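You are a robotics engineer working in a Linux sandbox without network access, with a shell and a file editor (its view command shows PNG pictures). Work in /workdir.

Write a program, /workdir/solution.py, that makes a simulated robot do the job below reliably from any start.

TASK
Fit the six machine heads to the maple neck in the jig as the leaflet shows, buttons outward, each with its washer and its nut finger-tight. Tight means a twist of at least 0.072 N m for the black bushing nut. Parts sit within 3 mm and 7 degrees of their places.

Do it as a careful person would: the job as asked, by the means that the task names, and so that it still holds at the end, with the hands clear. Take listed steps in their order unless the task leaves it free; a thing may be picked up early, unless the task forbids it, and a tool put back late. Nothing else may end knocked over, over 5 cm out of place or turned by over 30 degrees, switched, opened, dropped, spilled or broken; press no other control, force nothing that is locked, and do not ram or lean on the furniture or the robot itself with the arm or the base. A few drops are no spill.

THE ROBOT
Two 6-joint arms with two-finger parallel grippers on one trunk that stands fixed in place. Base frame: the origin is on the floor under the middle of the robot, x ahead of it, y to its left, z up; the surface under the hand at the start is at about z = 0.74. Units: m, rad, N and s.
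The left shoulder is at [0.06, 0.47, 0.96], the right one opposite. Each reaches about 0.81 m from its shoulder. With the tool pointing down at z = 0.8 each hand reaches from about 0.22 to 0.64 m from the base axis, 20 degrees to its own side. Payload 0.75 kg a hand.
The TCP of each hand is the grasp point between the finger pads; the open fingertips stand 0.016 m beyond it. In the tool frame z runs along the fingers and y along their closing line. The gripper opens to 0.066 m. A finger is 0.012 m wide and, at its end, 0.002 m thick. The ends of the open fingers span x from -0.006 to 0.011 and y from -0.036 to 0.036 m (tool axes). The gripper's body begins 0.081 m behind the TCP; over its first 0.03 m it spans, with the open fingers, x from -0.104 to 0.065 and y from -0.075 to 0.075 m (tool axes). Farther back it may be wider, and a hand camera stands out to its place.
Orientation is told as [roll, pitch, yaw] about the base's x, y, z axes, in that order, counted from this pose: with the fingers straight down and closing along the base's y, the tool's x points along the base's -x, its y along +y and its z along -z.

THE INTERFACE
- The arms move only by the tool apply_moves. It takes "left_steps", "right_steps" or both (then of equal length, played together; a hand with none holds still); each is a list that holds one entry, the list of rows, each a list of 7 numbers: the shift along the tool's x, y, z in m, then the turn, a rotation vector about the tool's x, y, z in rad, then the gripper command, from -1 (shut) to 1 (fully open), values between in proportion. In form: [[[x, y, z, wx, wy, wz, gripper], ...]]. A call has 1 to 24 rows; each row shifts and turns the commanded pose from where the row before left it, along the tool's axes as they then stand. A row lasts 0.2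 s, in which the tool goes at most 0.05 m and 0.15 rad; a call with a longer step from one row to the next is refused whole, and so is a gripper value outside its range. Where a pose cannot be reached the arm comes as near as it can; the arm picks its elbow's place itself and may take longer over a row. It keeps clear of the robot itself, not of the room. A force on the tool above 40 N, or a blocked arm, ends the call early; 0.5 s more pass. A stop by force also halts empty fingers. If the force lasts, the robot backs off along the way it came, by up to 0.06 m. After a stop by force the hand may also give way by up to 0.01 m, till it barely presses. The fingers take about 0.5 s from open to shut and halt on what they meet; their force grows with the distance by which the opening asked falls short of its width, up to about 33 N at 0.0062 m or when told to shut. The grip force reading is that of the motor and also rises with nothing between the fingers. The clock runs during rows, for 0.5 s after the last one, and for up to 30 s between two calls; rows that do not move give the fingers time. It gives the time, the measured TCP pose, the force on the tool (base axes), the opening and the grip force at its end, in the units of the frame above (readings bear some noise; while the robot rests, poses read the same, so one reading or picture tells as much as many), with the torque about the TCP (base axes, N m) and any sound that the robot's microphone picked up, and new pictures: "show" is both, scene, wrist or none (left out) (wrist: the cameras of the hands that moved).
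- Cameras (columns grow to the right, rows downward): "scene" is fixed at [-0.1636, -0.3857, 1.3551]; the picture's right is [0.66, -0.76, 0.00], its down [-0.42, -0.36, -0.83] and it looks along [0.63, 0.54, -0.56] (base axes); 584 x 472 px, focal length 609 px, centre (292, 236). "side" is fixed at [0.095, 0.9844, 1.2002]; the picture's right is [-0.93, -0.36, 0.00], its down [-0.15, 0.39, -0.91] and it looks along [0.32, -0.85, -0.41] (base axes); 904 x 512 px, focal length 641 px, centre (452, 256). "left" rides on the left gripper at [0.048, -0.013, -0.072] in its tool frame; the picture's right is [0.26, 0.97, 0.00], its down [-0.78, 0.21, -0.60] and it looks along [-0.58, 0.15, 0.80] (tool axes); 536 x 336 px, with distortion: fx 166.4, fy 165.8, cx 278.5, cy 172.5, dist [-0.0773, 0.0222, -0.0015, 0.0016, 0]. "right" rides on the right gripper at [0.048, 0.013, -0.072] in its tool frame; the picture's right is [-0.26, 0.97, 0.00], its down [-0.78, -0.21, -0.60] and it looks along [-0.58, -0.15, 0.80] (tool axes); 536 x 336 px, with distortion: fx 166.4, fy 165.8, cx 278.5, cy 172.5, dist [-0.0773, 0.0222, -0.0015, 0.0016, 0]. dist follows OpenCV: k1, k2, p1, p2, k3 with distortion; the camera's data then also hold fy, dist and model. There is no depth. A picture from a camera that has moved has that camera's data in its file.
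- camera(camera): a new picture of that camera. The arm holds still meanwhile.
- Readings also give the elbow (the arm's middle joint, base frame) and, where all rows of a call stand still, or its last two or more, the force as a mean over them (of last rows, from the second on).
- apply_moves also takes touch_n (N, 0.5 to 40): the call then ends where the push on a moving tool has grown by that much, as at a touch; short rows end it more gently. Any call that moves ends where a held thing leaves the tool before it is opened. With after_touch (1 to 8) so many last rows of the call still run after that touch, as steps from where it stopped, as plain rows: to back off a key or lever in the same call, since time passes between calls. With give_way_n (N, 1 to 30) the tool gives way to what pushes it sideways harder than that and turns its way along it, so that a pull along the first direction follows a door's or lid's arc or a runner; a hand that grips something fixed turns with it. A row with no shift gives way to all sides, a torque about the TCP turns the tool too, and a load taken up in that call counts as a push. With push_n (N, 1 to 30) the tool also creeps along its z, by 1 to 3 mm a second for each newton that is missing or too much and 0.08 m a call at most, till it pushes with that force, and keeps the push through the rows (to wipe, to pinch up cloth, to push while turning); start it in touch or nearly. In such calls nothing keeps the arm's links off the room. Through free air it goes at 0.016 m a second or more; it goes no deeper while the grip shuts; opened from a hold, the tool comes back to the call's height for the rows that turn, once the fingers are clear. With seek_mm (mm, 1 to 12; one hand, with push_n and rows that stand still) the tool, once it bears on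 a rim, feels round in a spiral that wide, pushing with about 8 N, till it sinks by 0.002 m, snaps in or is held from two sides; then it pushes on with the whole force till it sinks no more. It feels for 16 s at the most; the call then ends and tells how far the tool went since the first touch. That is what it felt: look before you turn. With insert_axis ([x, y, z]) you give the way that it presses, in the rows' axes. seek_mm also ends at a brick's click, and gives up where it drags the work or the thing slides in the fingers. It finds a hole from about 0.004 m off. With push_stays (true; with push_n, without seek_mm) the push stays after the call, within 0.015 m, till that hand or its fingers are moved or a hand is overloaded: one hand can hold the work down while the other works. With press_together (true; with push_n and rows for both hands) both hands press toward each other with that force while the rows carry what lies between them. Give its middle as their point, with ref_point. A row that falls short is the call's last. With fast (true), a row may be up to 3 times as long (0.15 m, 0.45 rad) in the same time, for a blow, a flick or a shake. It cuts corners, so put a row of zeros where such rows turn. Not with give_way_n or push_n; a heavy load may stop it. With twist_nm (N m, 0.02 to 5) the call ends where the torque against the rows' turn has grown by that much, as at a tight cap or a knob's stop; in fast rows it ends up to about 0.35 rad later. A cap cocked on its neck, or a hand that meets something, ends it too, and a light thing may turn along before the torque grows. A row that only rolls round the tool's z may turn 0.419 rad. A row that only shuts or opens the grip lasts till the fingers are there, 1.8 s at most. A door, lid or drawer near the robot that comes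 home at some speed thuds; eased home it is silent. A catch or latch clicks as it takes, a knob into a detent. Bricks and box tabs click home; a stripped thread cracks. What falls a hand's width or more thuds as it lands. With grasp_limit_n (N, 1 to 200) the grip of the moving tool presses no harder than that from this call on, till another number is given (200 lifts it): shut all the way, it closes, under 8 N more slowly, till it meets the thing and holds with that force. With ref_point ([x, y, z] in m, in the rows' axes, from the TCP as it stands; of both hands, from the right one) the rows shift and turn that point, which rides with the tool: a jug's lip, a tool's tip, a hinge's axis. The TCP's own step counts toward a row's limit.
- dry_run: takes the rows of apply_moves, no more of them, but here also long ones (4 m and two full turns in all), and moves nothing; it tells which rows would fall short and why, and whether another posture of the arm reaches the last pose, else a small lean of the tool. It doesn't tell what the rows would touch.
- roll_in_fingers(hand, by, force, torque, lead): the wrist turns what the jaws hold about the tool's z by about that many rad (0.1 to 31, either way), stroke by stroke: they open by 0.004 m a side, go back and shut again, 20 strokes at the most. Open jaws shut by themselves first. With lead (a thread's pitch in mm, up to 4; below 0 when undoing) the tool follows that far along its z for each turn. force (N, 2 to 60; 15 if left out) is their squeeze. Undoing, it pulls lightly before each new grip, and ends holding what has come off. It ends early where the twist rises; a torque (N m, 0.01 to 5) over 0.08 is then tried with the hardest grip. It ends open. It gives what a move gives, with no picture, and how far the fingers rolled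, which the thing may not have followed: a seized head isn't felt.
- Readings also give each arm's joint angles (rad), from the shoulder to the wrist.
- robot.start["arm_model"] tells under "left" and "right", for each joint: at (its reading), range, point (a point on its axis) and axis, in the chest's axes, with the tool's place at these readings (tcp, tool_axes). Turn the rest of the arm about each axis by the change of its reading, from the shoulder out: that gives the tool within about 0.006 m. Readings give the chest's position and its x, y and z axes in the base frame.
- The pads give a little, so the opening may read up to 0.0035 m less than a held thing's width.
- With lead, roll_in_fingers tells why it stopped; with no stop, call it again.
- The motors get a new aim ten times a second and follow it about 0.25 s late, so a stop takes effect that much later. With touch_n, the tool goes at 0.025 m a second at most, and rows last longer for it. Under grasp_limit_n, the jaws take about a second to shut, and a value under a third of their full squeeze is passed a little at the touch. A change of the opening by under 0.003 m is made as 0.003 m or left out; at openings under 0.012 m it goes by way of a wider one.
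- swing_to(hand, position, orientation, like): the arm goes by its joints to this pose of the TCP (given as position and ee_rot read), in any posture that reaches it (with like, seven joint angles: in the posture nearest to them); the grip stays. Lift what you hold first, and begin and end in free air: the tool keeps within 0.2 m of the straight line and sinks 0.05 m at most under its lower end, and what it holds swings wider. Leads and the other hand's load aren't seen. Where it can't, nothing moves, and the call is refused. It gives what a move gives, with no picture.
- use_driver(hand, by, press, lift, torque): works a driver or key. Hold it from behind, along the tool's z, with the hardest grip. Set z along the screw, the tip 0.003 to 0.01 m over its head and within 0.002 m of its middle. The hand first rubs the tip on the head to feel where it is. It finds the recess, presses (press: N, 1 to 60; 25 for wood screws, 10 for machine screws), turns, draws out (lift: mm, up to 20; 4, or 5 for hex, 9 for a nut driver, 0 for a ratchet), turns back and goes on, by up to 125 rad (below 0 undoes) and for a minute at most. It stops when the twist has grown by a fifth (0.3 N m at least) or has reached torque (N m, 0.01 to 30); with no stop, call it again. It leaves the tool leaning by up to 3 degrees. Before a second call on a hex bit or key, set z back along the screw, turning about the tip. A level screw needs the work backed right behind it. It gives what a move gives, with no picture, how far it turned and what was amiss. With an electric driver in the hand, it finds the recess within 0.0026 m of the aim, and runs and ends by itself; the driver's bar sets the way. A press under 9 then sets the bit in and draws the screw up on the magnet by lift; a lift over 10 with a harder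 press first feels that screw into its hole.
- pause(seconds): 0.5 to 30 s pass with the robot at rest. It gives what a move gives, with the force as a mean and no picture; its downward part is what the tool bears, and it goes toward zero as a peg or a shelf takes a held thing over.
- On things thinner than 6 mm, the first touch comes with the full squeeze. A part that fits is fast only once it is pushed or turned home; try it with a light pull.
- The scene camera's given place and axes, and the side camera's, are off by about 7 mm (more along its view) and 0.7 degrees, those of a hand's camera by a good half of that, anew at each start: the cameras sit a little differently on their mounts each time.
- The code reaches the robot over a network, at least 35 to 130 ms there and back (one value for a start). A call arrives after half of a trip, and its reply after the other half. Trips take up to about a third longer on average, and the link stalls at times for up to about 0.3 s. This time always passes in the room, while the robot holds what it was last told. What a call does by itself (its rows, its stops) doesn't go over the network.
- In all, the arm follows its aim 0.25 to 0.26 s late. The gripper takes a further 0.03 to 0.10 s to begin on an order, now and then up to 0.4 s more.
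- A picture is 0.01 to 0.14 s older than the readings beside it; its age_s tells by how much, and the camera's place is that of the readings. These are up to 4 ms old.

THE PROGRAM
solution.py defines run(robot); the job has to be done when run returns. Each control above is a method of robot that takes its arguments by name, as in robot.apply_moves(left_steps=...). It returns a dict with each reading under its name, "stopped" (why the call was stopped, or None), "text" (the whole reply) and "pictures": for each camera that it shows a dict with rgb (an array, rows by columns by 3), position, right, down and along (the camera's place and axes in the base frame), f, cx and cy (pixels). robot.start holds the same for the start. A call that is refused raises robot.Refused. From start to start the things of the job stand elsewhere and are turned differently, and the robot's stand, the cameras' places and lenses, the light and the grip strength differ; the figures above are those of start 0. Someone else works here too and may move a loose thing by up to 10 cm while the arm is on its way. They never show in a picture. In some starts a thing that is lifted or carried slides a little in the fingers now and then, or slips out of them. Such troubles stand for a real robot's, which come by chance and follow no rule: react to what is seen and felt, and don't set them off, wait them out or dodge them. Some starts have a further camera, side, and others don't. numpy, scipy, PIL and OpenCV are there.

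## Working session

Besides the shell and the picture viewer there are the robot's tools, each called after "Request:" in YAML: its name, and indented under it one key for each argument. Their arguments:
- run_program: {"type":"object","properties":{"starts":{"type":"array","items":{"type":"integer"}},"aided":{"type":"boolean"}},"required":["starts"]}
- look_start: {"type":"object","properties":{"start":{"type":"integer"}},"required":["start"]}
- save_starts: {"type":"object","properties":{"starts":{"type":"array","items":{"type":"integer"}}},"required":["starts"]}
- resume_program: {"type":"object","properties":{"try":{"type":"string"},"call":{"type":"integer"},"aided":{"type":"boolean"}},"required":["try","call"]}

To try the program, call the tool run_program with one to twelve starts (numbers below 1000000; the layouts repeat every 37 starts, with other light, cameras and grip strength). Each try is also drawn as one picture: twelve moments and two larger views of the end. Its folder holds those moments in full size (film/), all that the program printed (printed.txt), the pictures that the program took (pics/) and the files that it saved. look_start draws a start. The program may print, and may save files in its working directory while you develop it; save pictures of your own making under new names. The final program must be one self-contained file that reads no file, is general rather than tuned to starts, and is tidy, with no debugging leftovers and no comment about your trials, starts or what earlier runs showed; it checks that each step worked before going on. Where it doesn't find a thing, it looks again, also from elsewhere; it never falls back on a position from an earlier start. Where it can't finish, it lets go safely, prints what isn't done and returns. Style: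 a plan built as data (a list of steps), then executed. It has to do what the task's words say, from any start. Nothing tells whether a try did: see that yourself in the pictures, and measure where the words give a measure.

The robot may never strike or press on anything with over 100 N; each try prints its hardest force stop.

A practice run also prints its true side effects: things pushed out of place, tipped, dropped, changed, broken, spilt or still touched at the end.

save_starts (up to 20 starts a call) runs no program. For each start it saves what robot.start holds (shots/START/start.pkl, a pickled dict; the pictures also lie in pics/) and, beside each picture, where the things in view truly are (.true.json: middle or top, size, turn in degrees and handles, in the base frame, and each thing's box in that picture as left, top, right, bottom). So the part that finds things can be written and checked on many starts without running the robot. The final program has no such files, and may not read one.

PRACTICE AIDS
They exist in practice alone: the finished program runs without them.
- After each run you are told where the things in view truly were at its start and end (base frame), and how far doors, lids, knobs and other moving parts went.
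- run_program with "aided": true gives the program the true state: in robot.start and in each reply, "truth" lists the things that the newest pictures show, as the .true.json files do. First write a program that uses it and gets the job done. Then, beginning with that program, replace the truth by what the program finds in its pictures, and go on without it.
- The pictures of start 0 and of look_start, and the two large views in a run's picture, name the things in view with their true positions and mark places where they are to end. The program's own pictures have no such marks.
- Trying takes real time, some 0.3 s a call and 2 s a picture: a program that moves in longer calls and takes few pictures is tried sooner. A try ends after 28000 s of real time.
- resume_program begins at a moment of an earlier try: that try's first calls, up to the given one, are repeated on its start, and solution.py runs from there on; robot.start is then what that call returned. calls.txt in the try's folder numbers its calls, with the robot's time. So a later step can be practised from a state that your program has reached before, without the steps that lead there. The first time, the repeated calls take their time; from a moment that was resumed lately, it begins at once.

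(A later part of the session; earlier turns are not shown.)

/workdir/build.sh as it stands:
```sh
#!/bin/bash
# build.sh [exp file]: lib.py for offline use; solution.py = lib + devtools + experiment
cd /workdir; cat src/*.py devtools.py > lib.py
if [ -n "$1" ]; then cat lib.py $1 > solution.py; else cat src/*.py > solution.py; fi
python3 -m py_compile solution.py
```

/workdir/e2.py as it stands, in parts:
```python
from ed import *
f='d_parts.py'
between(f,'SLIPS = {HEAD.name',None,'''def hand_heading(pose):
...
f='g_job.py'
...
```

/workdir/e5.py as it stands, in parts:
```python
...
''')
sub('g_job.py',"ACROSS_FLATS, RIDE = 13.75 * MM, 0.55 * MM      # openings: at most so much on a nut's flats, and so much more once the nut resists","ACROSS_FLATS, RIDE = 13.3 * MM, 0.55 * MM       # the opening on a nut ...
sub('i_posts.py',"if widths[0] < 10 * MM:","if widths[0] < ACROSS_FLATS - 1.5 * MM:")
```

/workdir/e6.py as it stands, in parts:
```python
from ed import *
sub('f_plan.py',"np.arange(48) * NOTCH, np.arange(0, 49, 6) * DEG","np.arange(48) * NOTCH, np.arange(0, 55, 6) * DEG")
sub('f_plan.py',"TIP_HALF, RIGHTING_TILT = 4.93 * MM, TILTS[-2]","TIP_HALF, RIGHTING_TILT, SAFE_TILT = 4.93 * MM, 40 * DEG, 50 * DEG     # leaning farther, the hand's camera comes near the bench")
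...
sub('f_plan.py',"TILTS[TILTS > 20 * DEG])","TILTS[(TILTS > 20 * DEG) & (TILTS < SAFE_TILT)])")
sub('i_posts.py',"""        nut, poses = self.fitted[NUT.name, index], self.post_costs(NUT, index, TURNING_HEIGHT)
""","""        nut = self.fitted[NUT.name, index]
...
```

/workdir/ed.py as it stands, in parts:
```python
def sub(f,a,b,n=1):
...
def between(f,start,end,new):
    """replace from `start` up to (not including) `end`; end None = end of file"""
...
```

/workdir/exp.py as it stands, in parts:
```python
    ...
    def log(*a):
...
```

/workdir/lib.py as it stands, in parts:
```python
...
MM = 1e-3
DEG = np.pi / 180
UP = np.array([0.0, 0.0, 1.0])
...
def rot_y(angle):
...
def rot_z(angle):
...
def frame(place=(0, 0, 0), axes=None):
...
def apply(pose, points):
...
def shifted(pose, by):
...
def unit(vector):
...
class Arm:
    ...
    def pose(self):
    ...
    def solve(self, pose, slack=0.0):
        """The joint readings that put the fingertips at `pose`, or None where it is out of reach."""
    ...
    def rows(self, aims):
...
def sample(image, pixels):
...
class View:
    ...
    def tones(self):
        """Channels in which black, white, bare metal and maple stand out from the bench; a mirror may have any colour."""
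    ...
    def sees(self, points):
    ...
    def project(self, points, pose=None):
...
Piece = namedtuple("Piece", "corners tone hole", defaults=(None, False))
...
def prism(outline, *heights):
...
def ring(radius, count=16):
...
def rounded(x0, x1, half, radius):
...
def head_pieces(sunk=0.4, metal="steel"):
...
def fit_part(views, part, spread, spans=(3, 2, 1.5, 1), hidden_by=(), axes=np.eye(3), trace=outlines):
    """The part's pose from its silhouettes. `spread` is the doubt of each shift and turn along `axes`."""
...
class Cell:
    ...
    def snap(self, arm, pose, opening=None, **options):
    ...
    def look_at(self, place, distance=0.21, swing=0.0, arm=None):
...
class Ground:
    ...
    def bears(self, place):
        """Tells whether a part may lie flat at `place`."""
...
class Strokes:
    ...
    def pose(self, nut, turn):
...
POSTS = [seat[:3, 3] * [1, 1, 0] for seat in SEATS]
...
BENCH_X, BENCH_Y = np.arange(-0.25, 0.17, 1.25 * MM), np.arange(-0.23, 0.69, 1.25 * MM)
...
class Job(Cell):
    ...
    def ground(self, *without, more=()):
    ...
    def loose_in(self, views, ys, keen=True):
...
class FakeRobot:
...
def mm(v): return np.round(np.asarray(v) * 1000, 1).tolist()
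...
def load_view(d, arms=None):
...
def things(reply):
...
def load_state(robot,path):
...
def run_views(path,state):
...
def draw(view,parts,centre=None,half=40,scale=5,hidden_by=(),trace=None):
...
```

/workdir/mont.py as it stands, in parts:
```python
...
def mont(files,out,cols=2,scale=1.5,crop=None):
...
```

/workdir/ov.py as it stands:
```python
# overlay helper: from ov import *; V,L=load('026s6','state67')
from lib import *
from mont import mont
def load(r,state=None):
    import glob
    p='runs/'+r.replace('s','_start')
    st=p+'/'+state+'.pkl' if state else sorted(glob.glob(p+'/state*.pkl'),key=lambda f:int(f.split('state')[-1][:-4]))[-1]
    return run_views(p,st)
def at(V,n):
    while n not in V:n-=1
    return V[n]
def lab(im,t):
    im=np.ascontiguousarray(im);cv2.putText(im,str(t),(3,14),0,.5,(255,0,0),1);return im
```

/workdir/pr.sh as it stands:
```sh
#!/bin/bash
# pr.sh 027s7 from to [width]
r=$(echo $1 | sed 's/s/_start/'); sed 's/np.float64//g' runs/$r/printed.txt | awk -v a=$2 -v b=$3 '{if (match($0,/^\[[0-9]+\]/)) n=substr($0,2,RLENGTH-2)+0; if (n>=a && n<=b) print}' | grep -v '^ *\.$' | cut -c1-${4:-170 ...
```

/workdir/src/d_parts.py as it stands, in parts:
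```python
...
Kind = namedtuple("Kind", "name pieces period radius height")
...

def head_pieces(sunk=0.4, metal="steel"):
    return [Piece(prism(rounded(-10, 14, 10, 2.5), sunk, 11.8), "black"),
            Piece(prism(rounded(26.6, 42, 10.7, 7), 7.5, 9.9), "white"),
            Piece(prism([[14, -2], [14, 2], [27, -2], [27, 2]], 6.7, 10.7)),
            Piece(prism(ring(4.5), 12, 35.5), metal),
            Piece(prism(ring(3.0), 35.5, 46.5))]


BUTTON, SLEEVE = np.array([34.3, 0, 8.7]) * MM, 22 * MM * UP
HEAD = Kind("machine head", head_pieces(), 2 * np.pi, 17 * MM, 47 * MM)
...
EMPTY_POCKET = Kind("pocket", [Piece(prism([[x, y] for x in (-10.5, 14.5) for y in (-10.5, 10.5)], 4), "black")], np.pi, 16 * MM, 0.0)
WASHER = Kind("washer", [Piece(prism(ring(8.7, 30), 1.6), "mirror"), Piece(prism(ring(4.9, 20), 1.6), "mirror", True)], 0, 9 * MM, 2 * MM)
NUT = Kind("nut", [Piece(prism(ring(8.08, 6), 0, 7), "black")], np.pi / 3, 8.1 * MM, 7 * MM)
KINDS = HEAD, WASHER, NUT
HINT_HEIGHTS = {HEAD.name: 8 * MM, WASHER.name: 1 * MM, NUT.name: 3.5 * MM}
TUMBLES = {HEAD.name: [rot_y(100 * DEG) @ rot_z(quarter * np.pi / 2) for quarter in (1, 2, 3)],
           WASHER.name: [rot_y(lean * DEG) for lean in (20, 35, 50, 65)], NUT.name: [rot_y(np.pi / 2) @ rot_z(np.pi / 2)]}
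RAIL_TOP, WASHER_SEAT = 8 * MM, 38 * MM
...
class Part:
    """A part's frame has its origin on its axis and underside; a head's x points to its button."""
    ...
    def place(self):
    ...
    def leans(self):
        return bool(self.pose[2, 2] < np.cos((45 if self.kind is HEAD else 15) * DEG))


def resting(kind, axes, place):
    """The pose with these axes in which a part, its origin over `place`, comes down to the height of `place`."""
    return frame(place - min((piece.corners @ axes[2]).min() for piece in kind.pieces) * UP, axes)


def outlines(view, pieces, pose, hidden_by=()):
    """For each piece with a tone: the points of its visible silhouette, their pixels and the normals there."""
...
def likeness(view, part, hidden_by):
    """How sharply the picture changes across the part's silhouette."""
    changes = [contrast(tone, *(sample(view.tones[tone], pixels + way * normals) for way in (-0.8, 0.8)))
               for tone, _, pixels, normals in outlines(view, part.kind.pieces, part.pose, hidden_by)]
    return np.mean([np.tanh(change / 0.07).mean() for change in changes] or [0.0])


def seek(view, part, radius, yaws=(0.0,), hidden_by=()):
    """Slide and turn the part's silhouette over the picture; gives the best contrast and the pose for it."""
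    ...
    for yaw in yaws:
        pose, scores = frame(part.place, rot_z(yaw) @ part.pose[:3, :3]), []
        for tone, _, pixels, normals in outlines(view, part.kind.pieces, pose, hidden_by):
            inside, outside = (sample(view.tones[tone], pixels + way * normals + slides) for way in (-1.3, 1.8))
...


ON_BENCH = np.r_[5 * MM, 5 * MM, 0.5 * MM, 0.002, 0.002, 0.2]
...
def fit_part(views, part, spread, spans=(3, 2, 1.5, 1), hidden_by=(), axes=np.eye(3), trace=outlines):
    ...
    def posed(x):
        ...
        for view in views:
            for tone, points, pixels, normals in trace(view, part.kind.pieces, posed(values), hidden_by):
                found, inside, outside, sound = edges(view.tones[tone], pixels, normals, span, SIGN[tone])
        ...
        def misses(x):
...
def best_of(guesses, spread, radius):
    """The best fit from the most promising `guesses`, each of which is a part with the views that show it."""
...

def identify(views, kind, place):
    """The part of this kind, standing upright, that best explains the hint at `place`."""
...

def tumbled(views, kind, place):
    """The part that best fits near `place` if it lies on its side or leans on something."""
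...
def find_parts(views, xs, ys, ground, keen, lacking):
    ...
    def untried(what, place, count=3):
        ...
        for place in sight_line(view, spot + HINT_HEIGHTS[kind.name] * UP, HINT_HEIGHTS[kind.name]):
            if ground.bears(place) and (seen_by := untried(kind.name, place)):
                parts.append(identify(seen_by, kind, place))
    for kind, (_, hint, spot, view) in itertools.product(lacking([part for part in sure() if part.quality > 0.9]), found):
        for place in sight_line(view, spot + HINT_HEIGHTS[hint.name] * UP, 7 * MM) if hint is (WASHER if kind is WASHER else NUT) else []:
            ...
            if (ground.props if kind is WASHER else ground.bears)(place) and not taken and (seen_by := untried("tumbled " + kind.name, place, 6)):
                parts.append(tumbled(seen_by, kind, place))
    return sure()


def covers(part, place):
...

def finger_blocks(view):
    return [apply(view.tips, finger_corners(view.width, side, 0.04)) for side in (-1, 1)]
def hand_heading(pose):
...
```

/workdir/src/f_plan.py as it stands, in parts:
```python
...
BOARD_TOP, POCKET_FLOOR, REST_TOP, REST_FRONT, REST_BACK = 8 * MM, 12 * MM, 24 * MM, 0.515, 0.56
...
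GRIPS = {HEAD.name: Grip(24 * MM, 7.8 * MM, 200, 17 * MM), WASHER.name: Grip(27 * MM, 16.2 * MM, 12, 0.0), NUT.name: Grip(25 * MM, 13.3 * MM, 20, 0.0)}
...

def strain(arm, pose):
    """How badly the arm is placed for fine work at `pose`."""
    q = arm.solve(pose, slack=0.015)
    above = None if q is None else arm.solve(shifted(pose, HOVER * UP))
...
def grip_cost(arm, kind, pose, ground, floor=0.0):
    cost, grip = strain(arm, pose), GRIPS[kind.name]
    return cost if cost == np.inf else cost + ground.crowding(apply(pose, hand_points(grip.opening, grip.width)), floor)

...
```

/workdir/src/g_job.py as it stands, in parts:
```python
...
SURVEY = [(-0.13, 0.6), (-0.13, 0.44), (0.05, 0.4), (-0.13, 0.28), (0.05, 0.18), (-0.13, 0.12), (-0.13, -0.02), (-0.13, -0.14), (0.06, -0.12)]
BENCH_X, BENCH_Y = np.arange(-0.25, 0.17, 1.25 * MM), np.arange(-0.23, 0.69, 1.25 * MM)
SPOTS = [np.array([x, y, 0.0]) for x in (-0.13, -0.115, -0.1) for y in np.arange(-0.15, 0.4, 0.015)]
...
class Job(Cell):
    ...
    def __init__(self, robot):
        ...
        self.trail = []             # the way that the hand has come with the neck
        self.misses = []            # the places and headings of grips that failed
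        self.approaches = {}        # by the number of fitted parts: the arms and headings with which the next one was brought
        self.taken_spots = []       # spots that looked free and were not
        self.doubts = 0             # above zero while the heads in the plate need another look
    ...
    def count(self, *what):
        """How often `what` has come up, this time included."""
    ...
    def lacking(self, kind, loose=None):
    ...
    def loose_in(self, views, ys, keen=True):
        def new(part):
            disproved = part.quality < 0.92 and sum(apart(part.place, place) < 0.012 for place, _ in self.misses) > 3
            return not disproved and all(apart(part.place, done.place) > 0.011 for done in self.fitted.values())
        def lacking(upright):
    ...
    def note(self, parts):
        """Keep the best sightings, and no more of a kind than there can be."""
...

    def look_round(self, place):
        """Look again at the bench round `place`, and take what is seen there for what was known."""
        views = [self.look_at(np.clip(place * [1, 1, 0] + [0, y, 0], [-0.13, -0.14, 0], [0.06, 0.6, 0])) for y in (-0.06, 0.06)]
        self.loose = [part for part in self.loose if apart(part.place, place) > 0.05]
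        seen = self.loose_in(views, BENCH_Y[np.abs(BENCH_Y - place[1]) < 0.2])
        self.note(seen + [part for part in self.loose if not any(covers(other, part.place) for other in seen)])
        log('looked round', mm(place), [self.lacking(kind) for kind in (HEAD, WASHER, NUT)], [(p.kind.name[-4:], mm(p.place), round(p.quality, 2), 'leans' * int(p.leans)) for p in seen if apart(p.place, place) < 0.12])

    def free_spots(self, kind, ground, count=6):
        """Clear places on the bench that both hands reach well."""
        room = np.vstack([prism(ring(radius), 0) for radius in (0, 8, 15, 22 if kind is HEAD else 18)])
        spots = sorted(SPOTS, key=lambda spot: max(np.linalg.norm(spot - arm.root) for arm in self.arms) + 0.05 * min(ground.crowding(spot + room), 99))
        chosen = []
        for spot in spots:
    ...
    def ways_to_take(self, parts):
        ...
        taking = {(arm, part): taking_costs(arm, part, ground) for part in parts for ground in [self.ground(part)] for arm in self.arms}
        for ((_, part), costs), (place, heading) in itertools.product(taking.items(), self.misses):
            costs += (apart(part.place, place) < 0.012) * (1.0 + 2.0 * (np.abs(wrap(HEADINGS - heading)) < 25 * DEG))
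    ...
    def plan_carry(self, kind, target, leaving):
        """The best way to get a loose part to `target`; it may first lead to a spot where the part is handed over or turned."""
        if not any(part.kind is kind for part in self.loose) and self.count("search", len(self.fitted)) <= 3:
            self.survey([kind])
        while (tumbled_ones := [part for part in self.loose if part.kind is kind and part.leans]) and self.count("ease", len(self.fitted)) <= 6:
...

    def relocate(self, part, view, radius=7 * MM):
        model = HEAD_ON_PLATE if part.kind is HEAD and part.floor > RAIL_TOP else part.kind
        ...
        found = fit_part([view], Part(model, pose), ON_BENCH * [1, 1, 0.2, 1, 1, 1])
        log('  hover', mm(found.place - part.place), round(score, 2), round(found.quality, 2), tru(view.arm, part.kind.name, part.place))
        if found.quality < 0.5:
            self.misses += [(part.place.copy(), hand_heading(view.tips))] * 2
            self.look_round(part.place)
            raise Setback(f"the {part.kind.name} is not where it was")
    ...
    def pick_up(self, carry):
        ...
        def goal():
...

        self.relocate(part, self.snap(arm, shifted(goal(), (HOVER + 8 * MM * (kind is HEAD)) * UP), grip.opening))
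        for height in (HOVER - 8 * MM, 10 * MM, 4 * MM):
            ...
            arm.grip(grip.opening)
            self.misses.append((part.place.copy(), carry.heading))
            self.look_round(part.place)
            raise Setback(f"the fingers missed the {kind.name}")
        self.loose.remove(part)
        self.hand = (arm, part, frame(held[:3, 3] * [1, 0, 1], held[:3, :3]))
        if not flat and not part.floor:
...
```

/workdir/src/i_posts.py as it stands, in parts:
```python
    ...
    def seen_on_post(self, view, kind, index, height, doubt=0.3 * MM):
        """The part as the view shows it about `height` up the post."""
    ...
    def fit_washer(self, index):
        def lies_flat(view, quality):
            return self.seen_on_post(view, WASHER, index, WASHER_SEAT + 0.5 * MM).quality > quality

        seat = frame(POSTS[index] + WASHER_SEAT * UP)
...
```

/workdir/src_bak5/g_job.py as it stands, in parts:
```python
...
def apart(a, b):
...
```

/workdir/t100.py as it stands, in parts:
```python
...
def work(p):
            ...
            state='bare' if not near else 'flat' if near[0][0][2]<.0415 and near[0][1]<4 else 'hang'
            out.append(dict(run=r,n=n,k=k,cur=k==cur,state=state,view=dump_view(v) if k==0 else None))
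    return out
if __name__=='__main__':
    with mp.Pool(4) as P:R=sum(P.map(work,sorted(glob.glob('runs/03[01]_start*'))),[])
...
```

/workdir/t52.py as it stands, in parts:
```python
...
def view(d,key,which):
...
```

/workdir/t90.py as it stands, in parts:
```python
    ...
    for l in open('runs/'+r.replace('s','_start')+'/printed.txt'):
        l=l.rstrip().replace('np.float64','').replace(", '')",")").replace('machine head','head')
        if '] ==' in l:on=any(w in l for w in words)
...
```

View /workdir/v/a.png

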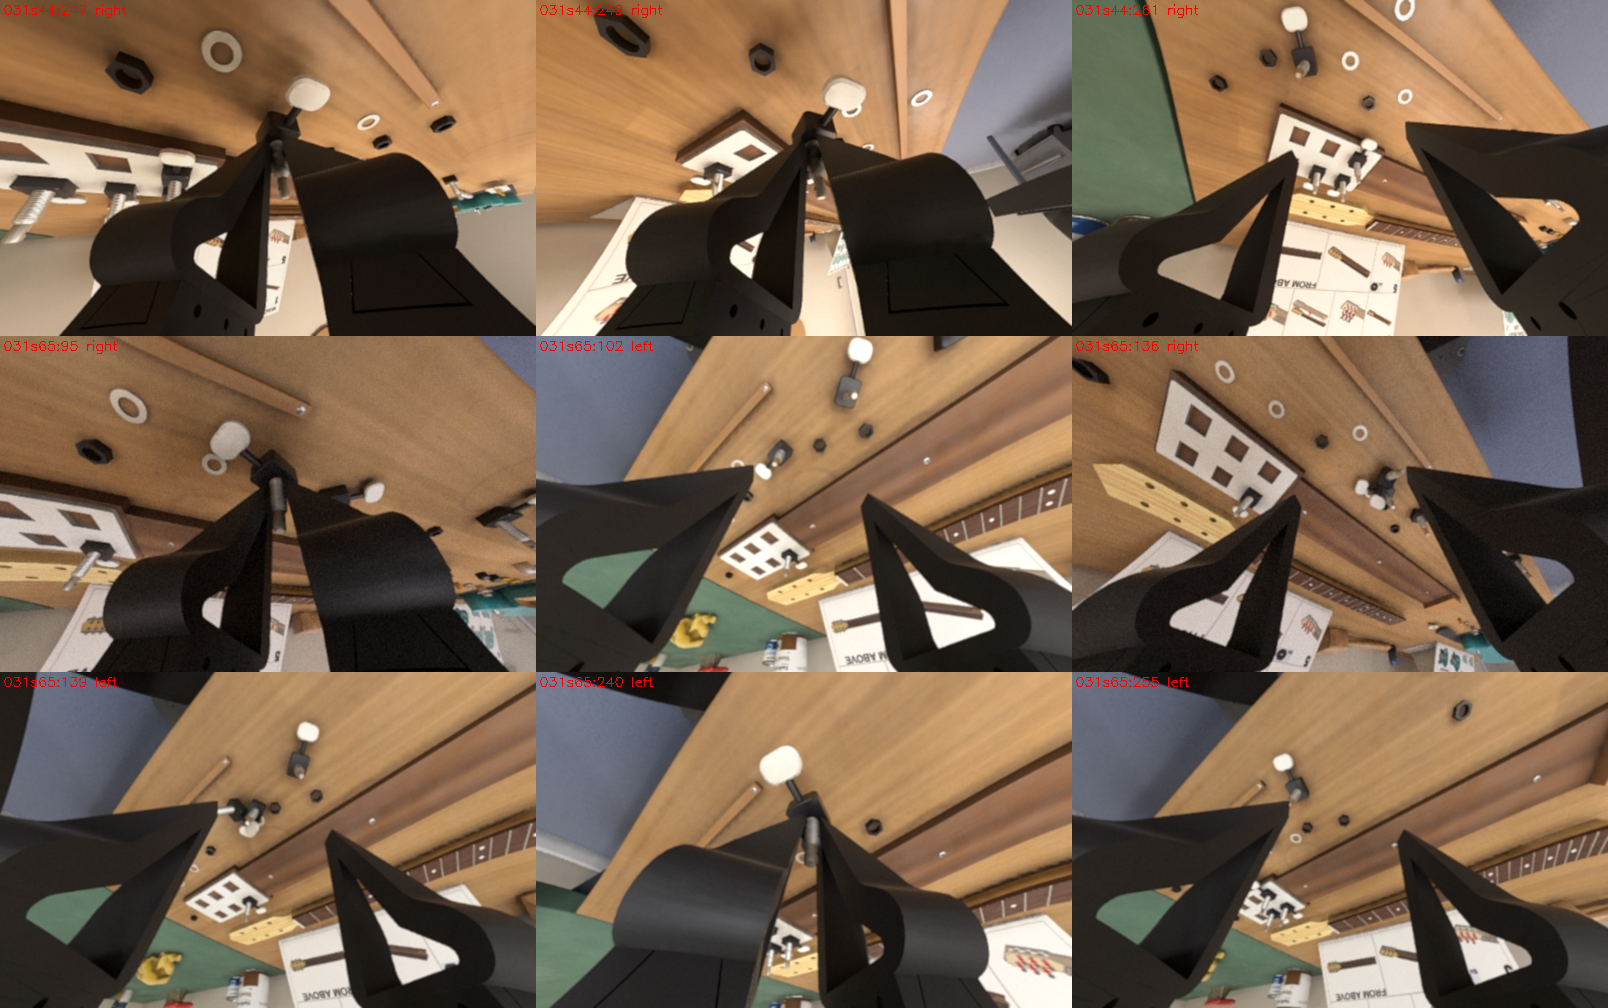

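```bash
cd /workdir && cat > t101.py <<'EOF'
from ov import *
R=pickle.load(open('v/washers.pkl','rb'));rows=[]
def greyness(view,post):
    shaft=cv2.convexHull(view.project(post+np.vstack([prism(ring(4.5),38,47.5),prism(ring(3),59)])).astype(np.float32))
    def tone(radius,height):
        P=post+prism(ring(radius,24),height);px=view.project(P)
        ok=view.sees(P)&(np.array([cv2.pointPolygonTest(shaft,p,True) for p in px.tolist()])<-1.0)
        return sample(view.tones['steel'],px[ok])
    a,b=tone(6.9,40.2),tone(12,38.6)
    if len(a)<6 or len(b)<6:return None
    return np.median(a),np.median(b),np.percentile(a,25)
for x in R:
    if x['view']:v=load_view(x['view'])
    P=POSTS[x['k']];ray=v.pose[:3,3]-P-.04*UP
    g=greyness(v,P)
    if g is None or np.linalg.norm(ray)>.2:continue
    rows.append((x['state'],x['cur'],g[0]/g[1],g[2]/g[1],g[0],g[1],x['run'],x['n'],x['k'],round(np.linalg.norm(ray),3),round(unit(ray)[2],2)))
for st in('bare','flat','hang'):
  for cur in(True,False):
    A=sorted((r for r in rows if r[0]==st and r[1]==cur),key=lambda r:r[2])
    print(st,cur,len(A),np.round(np.percentile([r[2] for r in A],[0,1,5,25,50,75,95,99,100]),2).tolist())
    for r in (A[-4:] if st=='bare' else A[:4]):print('     ',[round(float(z),2) for z in r[2:6]],r[6:])
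EOF
python3 t101.py | sed 's/np.float64//g'
```

```text
bare True 15 [1.01, 1.01, 1.02, 1.03, 1.46, 1.52, 1.6, 1.66, 1.67]
      [1.52, 1.44, 0.78, 0.51] ('030s31', 540, 5, (0.131), (0.9))
      [1.54, 1.52, 0.82, 0.53] ('030s31', 378, 0, (0.124), (0.86))
      [1.57, 1.53, 0.94, 0.6] ('030s36', 405, 2, (0.122), (0.73))
      [1.67, 1.61, 0.87, 0.52] ('030s31', 483, 4, (0.128), (0.85))
bare False 333 [0.8, 0.84, 0.91, 0.99, 1.01, 1.03, 1.39, 1.52, 1.7]
      [1.53, 1.51, 0.76, 0.5] ('030s36', 362, 0, (0.101), (0.72))
      [1.53, 1.52, 0.77, 0.5] ('030s36', 490, 0, (0.139), (0.63))
      [1.57, 1.55, 0.79, 0.5] ('030s31', 402, 0, (0.11), (0.81))
      [1.7, 1.67, 0.94, 0.55] ('030s31', 540, 4, (0.147), (0.8))
flat True 118 [1.29, 1.34, 1.4, 1.46, 1.48, 1.5, 1.53, 1.55, 1.55]
      [1.29, 1.21, 0.78, 0.61] ('030s11', 565, 4, (0.125), (0.9))
      [1.33, 1.3, 0.86, 0.65] ('031s60', 497, 1, (0.124), (0.78))
      [1.38, 1.33, 0.72, 0.52] ('031s38', 487, 5, (0.134), (0.88))
      [1.38, 1.22, 0.85, 0.61] ('031s60', 659, 3, (0.125), (0.82))
flat False 251 [1.16, 1.2, 1.37, 1.42, 1.48, 1.51, 1.55, 1.57, 1.6]
      [1.16, 1.15, 0.81, 0.7] ('031s60', 659, 1, (0.166), (0.62))
      [1.16, 1.13, 0.82, 0.7] ('031s60', 684, 1, (0.153), (0.51))
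      [1.17, 1.15, 0.72, 0.61] ('030s11', 565, 2, (0.161), (0.69))
      [1.22, 1.2, 0.78, 0.64] ('031s60', 684, 0, (0.155), (0.5))
hang True 34 [1.04, 1.04, 1.07, 1.1, 1.37, 1.53, 1.66, 1.68, 1.69]
      [1.04, 0.98, 0.63, 0.6] ('031s63', 484, 4, (0.132), (0.81))
      [1.06, 1.04, 0.59, 0.56] ('031s46', 486, 5, (0.131), (0.87))
      [1.07, 1.06, 0.62, 0.58] ('031s43', 540, 2, (0.135), (0.84))
      [1.08, 1.05, 0.54, 0.5] ('031s69', 453, 4, (0.136), (0.93))
hang False 14 [1.32, 1.33, 1.38, 1.47, 1.49, 1.58, 1.68, 1.69, 1.69]
      [1.32, 0.97, 0.9, 0.68] ('031s60', 684, 2, (0.161), (0.48))
      [1.41, 1.4, 0.79, 0.56] ('030s17', 605, 1, (0.167), (0.66))
      [1.44, 1.43, 0.85, 0.59] ('031s43', 640, 4, (0.132), (0.9))
      [1.46, 1.46, 0.8, 0.54] ('030s17', 642, 1, (0.154), (0.68))
```

```bash
cd /workdir && sed -i "s/out.append(dict(run=r/state=state if near or ('washer',k) not in after or (r=='031s39' and k==0) else 'unknown'\n            out.append(dict(run=r/" t100.py && python3 t100.py && python3 t101.py | sed 's/np.float64//g' | head -10; ./pr.sh 030s31 375 403 200 | grep -a 'on post'
```

```text
Counter({(False, 'bare'): 410, (False, 'flat'): 368, (True, 'flat'): 118, (False, 'unknown'): 35, (True, 'hang'): 34, (False, 'hang'): 22, (True, 'unknown'): 11, (True, 'bare'): 4})
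bare True 4 [1.02, 1.02, 1.02, 1.03, 1.03, 1.03, 1.03, 1.03, 1.03]
      [1.02, 1.02, 0.56, 0.55] ('031s39', 369, 0, (0.131), (0.91))
      [1.03, 1.01, 0.58, 0.57] ('030s17', 495, 1, (0.126), (0.56))
      [1.03, 1.0, 0.56, 0.54] ('030s17', 490, 1, (0.122), (0.71))
      [1.03, 1.0, 0.55, 0.54] ('030s17', 492, 1, (0.128), (0.72))
bare False 310 [0.8, 0.84, 0.9, 0.98, 1.01, 1.02, 1.05, 1.07, 1.08]
      [1.07, 1.04, 0.6, 0.56] ('031s46', 348, 2, (0.124), (0.82))
      [1.07, 1.03, 0.53, 0.5] ('031s69', 327, 4, (0.121), (0.99))
      [1.08, 1.05, 0.64, 0.59] ('030s17', 495, 3, (0.094), (0.75))
      [1.08, 1.04, 0.64, 0.59] ('030s7', 536, 4, (0.083), (0.78))
[378]   on post washer [-0.5, -0.5, 38.4] 7 0.97 ([16.4, -31.1, 39.7], 74.0, 0)
[402]   on post washer [-0.3, -0.4, 38.4] 9 0.79 ([16.9, 11.9, 39.7], 67.0, 0)
```

```bash
cd /workdir && cat > t102.py <<'EOF'
from ov import *
V,L=load('031s65');ns=[n for n in V if 330<n<420]
print(ns)
def near(n,P):
    v=V[n];return np.linalg.norm(v.pose[:3,3]-P)<.3 and v.sees(P[None])[0]
A=[n for n in ns if n<379 and near(n,np.array([-.115,.135,.01]))];B=[n for n in ns if n>385 and near(n,np.array([-.112,.035,.01]))]
print(A,B)
EOF
python3 t102.py; python3 t79.py 031s65 -112 35 10 50 392,393,394,395,412,413,414,415,416,417,418
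```

```text
[331, 334, 335, 336, 337, 338, 339, 341, 342, 343, 344, 347, 350, 352, 356, 359, 363, 369, 370, 371, 377, 378, 381, 392, 395, 408, 411, 415, 417, 418]
[339, 341, 344, 347, 350, 352, 356, 359, 363, 369, 370, 371, 377, 378] [392, 395, 415, 417, 418]
```

View /workdir/v/a.png

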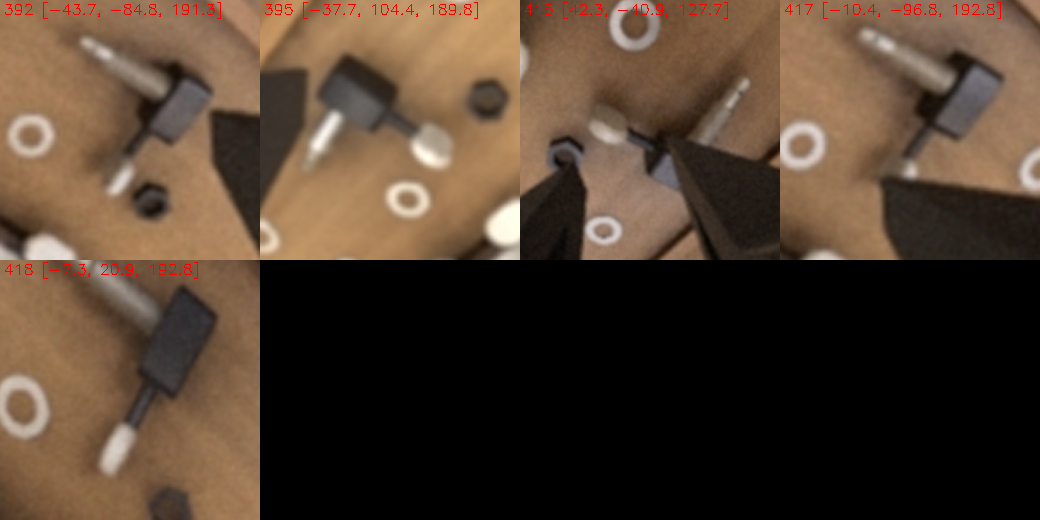

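```bash
cd /workdir && cat ed.py && cat > e7.py <<'EOF'
from ed import *
# heads: floors by the housing, more attitudes, no overlap with fixtures
sub('d_parts.py','''TUMBLES = {HEAD.name: [rot_y(100 * DEG) @ rot_z(quarter * np.pi / 2) for quarter in (1, 2, 3)],''',
 '''TUMBLES = {HEAD.name: [rot_y(lean * DEG) @ rot_z(quarter * np.pi / 2) for lean in (90, 100) for quarter in (1, 2, 3)],''')
between('d_parts.py','def identify(','def tumbled(','''def upright_poses(kind, place, mark):
    """The poses in which a part stands with its `mark` over `place`."""
    yaws = np.arange(0, 360, 10) * DEG if kind is HEAD else (0.0, 0.35, 0.7) if kind is NUT else (0.0,)
    return [frame(place - rot_z(yaw) @ (mark * [1, 1, 0]), rot_z(yaw)) for yaw in yaws]


def identify(views, kind, poses):
    """The upright part that best fits near one of the `poses`."""
    return best_of([(views, Part(kind, pose, floor=pose[2, 3])) for pose in poses], ON_BENCH * [1, 1, 3, 1, 1, 1], 4 * MM)


''')
sub('d_parts.py','''            if ground.bears(place) and (seen_by := untried(kind.name, place)):
                parts.append(identify(seen_by, kind, place))
''','''            poses = [pose for pose in upright_poses(kind, place, BUTTON * (kind is HEAD)) if ground.bears(pose[:3, 3])]
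            if poses and (seen_by := untried(kind.name, place)):
                parts.append(identify(seen_by, kind, poses))
''')
sub('d_parts.py','''                parts.append(tumbled(seen_by, kind, place))
''','''                parts.append(tumbled(seen_by, kind, place))
                if kind is HEAD:
                    parts.append(identify(seen_by[:3], kind, upright_poses(kind, place, HOUSING)))
''')
sub('d_parts.py','''BUTTON, SLEEVE = np.array([34.3, 0, 8.7]) * MM, 22 * MM * UP''','''HOUSING, BUTTON, SLEEVE = np.array([[2, 0, 6], [34.3, 0, 8.7], [0, 0, 22]]) * MM''')
EOF
python3 e7.py && cat > t103.py <<'EOF'
# detection on the views of logged look-rounds / surveys against the truth
import sys
from ov import *
import glob,re
def state_before(p,n):
    S=sorted((int(f.split('state')[-1][:-4]),f) for f in glob.glob(p+'/state*.pkl'))
    return [f for k,f in S if k>=n][0]
def case(r,ns,kinds=(HEAD,)):
    p='runs/'+r.replace('s','_start');st=state_before(p,ns[-1]);V,L=run_views(p,st);job=load_state(FakeRobot(L[0][2]),st);job.loose=[]
    views=[V[n] for n in ns if n in V];t0=time.process_time()
    ys=BENCH_Y[np.abs(BENCH_Y-np.mean([v.tips[1,3] for v in views]))<(.2 if len(views)<4 else 1)]
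    parts=job.loose_in(views,ys)
    T={}
    for n in ns:
        if n in V:
            for t in things(L[n][2]):
                if 'head' in t['name']:c=apply(job.arms[0].base,t['centre']);T[tuple(np.round(c[:2]*200))]=(mm(c),t['tilt'])
    print(r,ns,round(time.process_time()-t0,1),'s')
    print('   found',[(mm(x.place),round(float(x.quality),2),'leans'*x.leans) for x in parts if x.kind is HEAD])
    print('   true ',[v for v in T.values() if abs(v[0][0])>50 or abs(v[0][1])>60])
    return views,parts
if __name__=='__main__':
    for r,ns in [('031s44',range(256,262)),('031s65',range(99,103)),('031s65',range(133,140)),('031s65',range(164,170)),('031s65',range(250,256)),('031s65',range(334,345)),('031s65',range(390,396)),('031s65',range(416,419))]:case(r,ns)
EOF
./build.sh exp.py && python3 t103.py
```

```text
def sub(f,a,b,n=1):
    p='/workdir/src/'+f;s=open(p).read()
    assert s.count(a)>=1,(f,a[:70])
    assert n!=1 or s.count(a)==1,('many',f,a[:70])
    open(p,'w').write(s.replace(a,b))
def between(f,start,end,new):
    """replace from `start` up to (not including) `end`; end None = end of file"""
    p='/workdir/src/'+f;s=open(p).read()
    assert s.count(start)==1,(f,start,s.count(start));i=s.index(start);j=len(s) if end is None else s.index(end,i+1)
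    open(p,'w').write(s[:i]+new+s[j:])
031s44 range(256, 262) 14.3 s
   found [([-101.5, -61.4, 0.7], 1.0, '')]
   true  [([-116.8, -70.8, 22.5], 0), ([-114.1, 501.2, 22.5], 0)]
031s65 range(99, 103) 18.7 s
   found [([-109.0, 148.7, -1.1], 1.0, ''), ([-111.3, 238.1, -0.5], 0.91, '')]
   true  [([-91.4, 344.8, 23.3], 0), ([-116.7, 248.9, 23.3], 0), ([-103.9, 132.8, 25.3], 0), ([-163.3, 431.0, 23.3], 0), ([-179.1, 499.0, 23.3], 0)]
031s65 range(133, 140) 30.8 s
   found [([-111.2, 238.0, 0.0], 0.98, '')]
   true  [([-111.9, 148.8, 34.3], 35), ([-116.7, 248.9, 23.3], 0), ([-92.9, 152.8, 25.3], 8), ([-163.3, 431.0, 23.3], 0), ([-179.1, 499.0, 23.3], 0)]
031s65 range(164, 170) 6.4 s
   found [([-134.7, 216.1, -0.3], 1.0, ''), ([-96.7, 148.8, -1.1], 0.94, '')]
   true  [([-111.9, 118.8, 10.3], 90), ([-127.7, 229.9, 23.3], 0), ([-83.9, 134.8, 23.3], 0), ([-163.3, 431.0, 23.3], 0), ([-179.1, 499.0, 23.3], 0)]
031s65 range(250, 256) 6.2 s
   found [([-133.3, 215.4, 0.9], 1.0, '')]
   true  [([-112.9, 116.8, 10.3], 90), ([-144.7, 216.9, 23.3], 0), ([-179.1, 499.0, 23.3], 0)]
031s65 range(334, 345) 52.3 s
   found [([-121.3, 146.5, 9.9], 0.78, 'leans')]
   true  [([-112.9, 116.8, 10.3], 90)]
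031s65 range(390, 396) 30.5 s
   found [([-131.9, 45.2, 10.9], 0.82, 'leans')]
   true  [([-109.1, 21.8, 10.3], 90)]
031s65 range(416, 419) 39.6 s
   found [([-131.9, 44.7, 11.1], 0.83, 'leans')]
   true  [([-109.1, 21.8, 10.3], 90)]
```

```bash
cd /workdir && cat > t104.py <<'EOF'
from t103 import *
V,L=load('031s65');ims=[]
for ns,g in(([392,395,417,418],(-131.9,45,10,-144)),([339,341,344,363],(-121.3,146.5,10,-23))):
    views=[V[n] for n in ns]
    p=tumbled(views,HEAD,np.array([g[0],g[1],0])*MM)
    print(mm(p.place),p.quality,np.round(np.arccos(p.pose[2,2])/DEG),p.yaw/DEG,[round(fit_part([v],p,np.r_[[MM]*3,[.02]*3],(2,1.5,1)).quality,2) for v in views])
    ims+=[draw(v,[p],centre=apply(p.pose,[.012,0,.015]),half=40,scale=5) for v in views]
mont(ims,'v/a.png',4,1)
EOF
python3 t104.py
```

```text
[-132.0, 45.1, 10.2] 0.90263644773358 89.0 -81.08521265297594 [np.float64(0.78), np.float64(0.96), np.float64(0.85), np.float64(0.8)]
[-121.3, 146.6, 10.1] 0.7546953733394411 89.0 -114.61318343201381 [np.float64(0.78), np.float64(0.73), np.float64(0.67), np.float64(0.84)]
```

View /workdir/v/a.png

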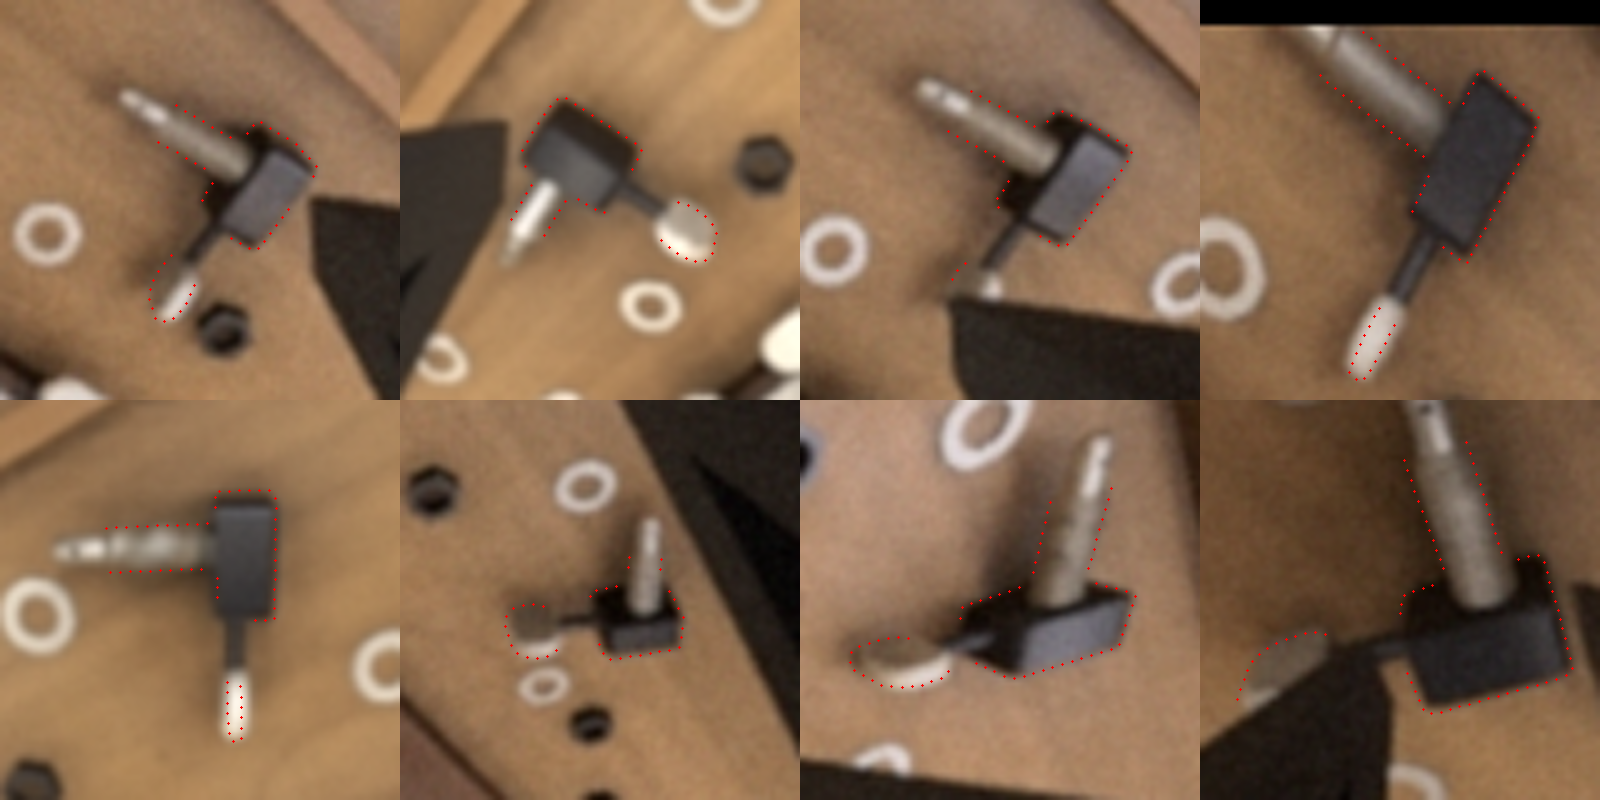

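```bash
cd /workdir && cat > t105.py <<'EOF'
from t103 import *
import lib
V,L=load('031s65')
def model(tone,thick,sleeve=4.5,metal='steel'):
    P=head_pieces()
    btn=np.vstack([prism(rounded(26.6,42,10.7,7),7.5,9.9)]+([prism(rounded(28.4,40.2,8.9,5.2),8.7-thick,8.7+thick)] if thick else []))
    P[1]=Piece(btn,tone);P[3]=Piece(prism(ring(sleeve),12,35.5),metal);return HEAD._replace(pieces=P)
cases=[([V[n] for n in ns],tumbled([V[n] for n in ns],HEAD,np.array([g[0],g[1],0])*MM).pose) for ns,g in(([392,395,417,418],(-131.9,45)),([339,341,344,363,347,356],(-121.3,146.5)))]
for tone,thick,sl,me in [('white',0,4.5,'steel'),('white',2.7,4.5,'steel'),('steel',2.7,4.5,'steel'),('mirror',2.7,4.5,'steel'),('steel',3.2,4.5,'steel'),('steel',2.7,4.2,'steel'),('steel',2.7,4.5,'mirror'),('steel',2.7,4.5,None)]:
    K=model(tone,thick,sl,me);out=[]
    for views,pose in cases:
        p=fit_part(views,Part(K,pose),np.r_[4*MM,4*MM,1.5*MM,.2,.2,.2])
        out.append([round(float(fit_part([v],p,np.r_[[MM]*3,[.02]*3],(2,1.5,1)).quality),2) for v in views])
    print(tone,thick,sl,me,out)
EOF
python3 t105.py
```

```text
white 0 4.5 steel [[0.69, 0.98, 0.85, 0.78], [0.68, 0.75, 0.67, 0.82, 0.66, 0.72]]
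white 2.7 4.5 steel [[0.78, 0.98, 0.83, 0.78], [0.69, 0.76, 0.7, 0.82, 0.73, 0.73]]
steel 2.7 4.5 steel [[0.72, 0.89, 0.74, 0.78], [0.72, 0.83, 0.67, 0.85, 0.84, 0.73]]
mirror 2.7 4.5 steel [[0.76, 0.98, 0.85, 0.79], [0.69, 0.84, 0.78, 0.85, 0.74, 0.78]]
steel 3.2 4.5 steel [[0.74, 0.9, 0.77, 0.79], [0.74, 0.81, 0.69, 0.85, 0.86, 0.74]]
steel 2.7 4.2 steel [[0.75, 0.91, 0.85, 0.8], [0.74, 0.81, 0.7, 0.85, 0.81, 0.76]]
steel 2.7 4.5 mirror [[0.6, 0.84, 0.64, 0.68], [0.52, 0.81, 0.62, 0.76, 0.83, 0.74]]
steel 2.7 4.5 None [[0.78, 1.0, 0.94, 0.96], [0.88, 0.85, 0.77, 0.87, 0.84, 0.77]]
```

```bash
cd /workdir && cat > e8.py <<'EOF'
from ed import *
between('d_parts.py','def head_pieces(','WASHER = Kind','''def head_pieces(sunk=0.4, metal="steel", button=Piece(prism(rounded(26.6, 42, 10.7, 7), 7.5, 9.9), "white")):
    return [Piece(prism(rounded(-10, 14, 10, 2.5), sunk, 11.8), "black"),
            button,
            Piece(prism([[14, -2], [14, 2], [27, -2], [27, 2]], 6.7, 10.7)),
            Piece(prism(ring(4.5), 12, 35.5), metal),
            Piece(prism(ring(3.0), 35.5, 46.5))]


HOUSING, BUTTON, SLEEVE = np.array([[2, 0, 6], [34.3, 0, 8.7], [0, 0, 22]]) * MM
HEAD = Kind("machine head", head_pieces(), 2 * np.pi, 17 * MM, 47 * MM)
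HEAD_ON_PLATE, HEAD_IN_POCKET = (HEAD._replace(pieces=head_pieces(sunk, None)) for sunk in (0.4, 3.9))
BUTTON_ON_EDGE = Piece(np.vstack([HEAD.pieces[1].corners, prism(rounded(28.4, 40.2, 8.9, 5.2), 6.0, 11.4)]), "steel")
HEAD_ON_SIDE = HEAD._replace(pieces=head_pieces(metal=None, button=BUTTON_ON_EDGE))
EMPTY_POCKET = Kind("pocket", [Piece(prism([[x, y] for x in (-10.5, 14.5) for y in (-10.5, 10.5)], 4), "black")], np.pi, 16 * MM, 0.0)
''')
sub('d_parts.py','''        return bool(self.pose[2, 2] < np.cos((45 if self.kind is HEAD else 15) * DEG))
''','''        return bool(self.pose[2, 2] < np.cos((45 if self.kind is HEAD else 15) * DEG))

    @property
    def pieces(self):
        """Its shape, with the tones that show as it lies."""
        if self.kind is not HEAD:
            return self.kind.pieces
        return (HEAD_ON_SIDE if self.leans else HEAD_ON_PLATE if self.floor > RAIL_TOP else HEAD).pieces
''')
sub('d_parts.py','outlines(view, part.kind.pieces, part.pose, hidden_by)]','outlines(view, part.pieces, part.pose, hidden_by)]')
sub('d_parts.py','in outlines(view, part.kind.pieces, pose, hidden_by):','in outlines(view, part.pieces, pose, hidden_by):')
sub('d_parts.py','in trace(view, part.kind.pieces, posed(values), hidden_by):','in trace(view, part.pieces, posed(values), hidden_by):')
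between('g_job.py','    def relocate(','        log(\'  hover\'','''    def relocate(self, part, view):
        score, pose = seek(view, part, 7 * MM, (-0.1, 0.0, 0.1) if part.kind.period else (0.0,))
        found = fit_part([view], Part(part.kind, pose, floor=part.floor), ON_BENCH * [1, 1, 0.2, 1, 1, 1])
''')
# slack only for the nuts' strokes
sub('f_plan.py','''def strain(arm, pose):
    """How badly the arm is placed for fine work at `pose`."""
    q = arm.solve(pose, slack=0.015)''','''def strain(arm, pose, slack=0.0):
    """How badly the arm is placed for fine work at `pose`."""
    q = arm.solve(pose, slack)''')
sub('f_plan.py','''    cost, grip = strain(arm, pose), GRIPS[kind.name]
''','''    """Only for a nut on its post may the joints go to the very ends of their ranges."""
    cost, grip = strain(arm, pose, 0.015 * (kind is NUT and floor > REST_TOP)), GRIPS[kind.name]
''')
# failed grips
sub('g_job.py','''        self.misses = []            # the places and headings of grips that failed
''','''        self.failed_grips = []      # their places and headings
        self.misses = []            # places where a part was expected in vain
''')
sub('g_job.py','''sum(apart(part.place, place) < 0.012 for place, _ in self.misses) > 3''','''sum(apart(part.place, place) < 0.012 for place in self.misses) > 3''')
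sub('g_job.py','''itertools.product(taking.items(), self.misses):''','''itertools.product(taking.items(), self.failed_grips):''')
sub('g_job.py','''            self.misses += [(part.place.copy(), hand_heading(view.tips))] * 2
''','''            self.misses += [part.place] * 2
''')
sub('g_job.py','''            self.misses.append((part.place.copy(), carry.heading))
''','''            self.misses.append(part.place)
''')
sub('g_job.py','''        self.relocate(part, self.snap(arm, shifted(goal()''','''        self.failed_grips.append((part.place, carry.heading))
        self.relocate(part, self.snap(arm, shifted(goal()''')
sub('g_job.py','''        self.loose.remove(part)
''','''        self.failed_grips.pop()
        self.loose.remove(part)
''')
between('g_job.py','    def look_round(','    def free_spots(','''    def look_round(self, place):
        """Look again at the bench round `place`, and from elsewhere while parts are lacking; what is seen replaces what was known."""
        self.loose, views = [part for part in self.loose if apart(part.place, place) > 0.05], []
        for looks in LOOKS_ROUND:
            views += [self.look_at(np.clip(place + [x, y, 0], [-0.15, -0.14, 0], [0.06, 0.6, 0]), swing=swing) for x, y, swing in looks]
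            seen = self.loose_in(views, BENCH_Y[np.abs(BENCH_Y - place[1]) < 0.2])
            self.note(seen + [part for part in self.loose if not any(covers(other, part.place) for other in seen)])
            log('looked round', mm(place), [self.lacking(kind) for kind in (HEAD, WASHER, NUT)], [(p.kind.name[-4:], mm(p.place), round(p.quality, 2), 'leans' * int(p.leans)) for p in seen if apart(p.place, place) < 0.05 or p.quality < 0.9])
            if all(self.lacking(kind) <= 0 for kind in KINDS):
                return
        self.taken_spots.append(place)

''')
sub('g_job.py','''BENCH_X, BENCH_Y =''','''LOOKS_ROUND = [[(0.0, 0.0, -0.5), (0.0, 0.0, 0.5)], [(0.0, -0.07, 0.0), (0.0, 0.07, 0.0), (-0.06, 0.0, 0.0)], [(0.06, 0.0, -1.0), (0.0, 0.0, 1.1)]]
BENCH_X, BENCH_Y =''')
sub('g_job.py','''        if not any(part.kind is kind for part in self.loose) and self.count("search", len(self.fitted)) <= 3:
''','''        searches = 1 if any(part.kind is kind for part in self.loose) else 4
        if self.lacking(kind) > 0 and self.count("search", len(self.fitted)) <= searches:
''')
sub('g_job.py','''self.taken_spots = []       # spots that looked free and were not''','''self.taken_spots = []       # spots where something may lie unseen''')
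# washer by its colour
sub('i_posts.py','''            return self.seen_on_post(view, WASHER, index, WASHER_SEAT + 0.5 * MM).quality > quality
''','''            return steel_round(view, POSTS[index]) and self.seen_on_post(view, WASHER, index, WASHER_SEAT + 0.5 * MM).quality > quality
''')
sub('d_parts.py','''def finger_blocks(view):''','''def steel_round(view, post):
    """Tells whether the headstock looks like steel all round the `post`, as far as it can be seen."""
    shaft = cv2.convexHull(view.project(post + np.vstack([prism(ring(4.5), 38, 47.5), prism(ring(3.0), 59)])).astype(np.float32))

    def tones(points):
        pixels = view.project(points)
        shown = view.sees(points) & (np.array([cv2.pointPolygonTest(shaft, pixel, True) for pixel in pixels.tolist()]) < -1.0)
        return sample(view.tones["steel"], pixels[shown])

    washer, maple = tones(post + prism(ring(6.9, 24), 40.2)), tones(post + prism(ring(12, 24), 38.6))
    log('  steel', len(washer), len(maple), len(washer) and len(maple) and round(np.percentile(washer, 25) / np.median(maple), 2))
    return min(len(washer), len(maple)) >= 6 and np.percentile(washer, 25) > 1.12 * np.median(maple)


def finger_blocks(view):''')
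EOF
python3 e8.py && ./build.sh exp.py && grep -n 'kind.pieces\|HEAD_ON_PLATE' src/*.py | cut -c1-170 && python3 t103.py | grep -v true
```

```text
src/d_parts.py:32:HEAD_ON_PLATE, HEAD_IN_POCKET = (HEAD._replace(pieces=head_pieces(sunk, None)) for sunk in (0.4, 3.9))
src/d_parts.py:71:            return self.kind.pieces
src/d_parts.py:72:        return (HEAD_ON_SIDE if self.leans else HEAD_ON_PLATE if self.floor > RAIL_TOP else HEAD).pieces
src/d_parts.py:77:    return frame(place - min((piece.corners @ axes[2]).min() for piece in kind.pieces) * UP, axes)
src/d_parts.py:239:    middle = kind.pieces[0].corners.mean(0)
src/g_job.py:21:    return [apply(part.pose, piece.corners) for piece in part.kind.pieces if not piece.hole]
src/g_job.py:419:        seen = fit_part([view], Part(HEAD_ON_PLATE, view.tips @ held), np.r_[[0.4 * MM] * 3, [0.01] * 3], (2, 1.5, 1), hidden_by=finger_blocks(view))
src/g_job.py:464:            head = best_of([(views, Part(HEAD_ON_PLATE, seat @ way)) for way in MISSEATED], np.r_[2 * MM, 2 * MM, MM, 0.04, 0.04, 0.1], 6 * MM)
031s44 range(256, 262) 11.0 s
   found [([-101.5, -61.4, 0.7], 1.0, '')]
031s65 range(99, 103) 16.8 s
   found [([-109.0, 148.7, -1.1], 1.0, ''), ([-111.3, 238.1, -0.5], 0.91, '')]
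031s65 range(133, 140) 25.5 s
   found [([-111.2, 238.0, 0.0], 0.98, '')]
031s65 range(164, 170) 6.4 s
   found [([-134.7, 216.1, -0.3], 1.0, ''), ([-96.7, 148.8, -1.1], 0.94, '')]
031s65 range(250, 256) 5.2 s
   found [([-133.3, 215.4, 0.9], 1.0, '')]
031s65 range(334, 345) 48.1 s
   found [([-121.5, 146.4, 9.9], 0.86, 'leans')]
031s65 range(390, 396) 24.7 s
   found [([-131.9, 45.2, 10.9], 0.88, 'leans')]
031s65 range(416, 419) 30.0 s
   found [([-132.1, 44.8, 11.1], 0.91, 'leans')]
```

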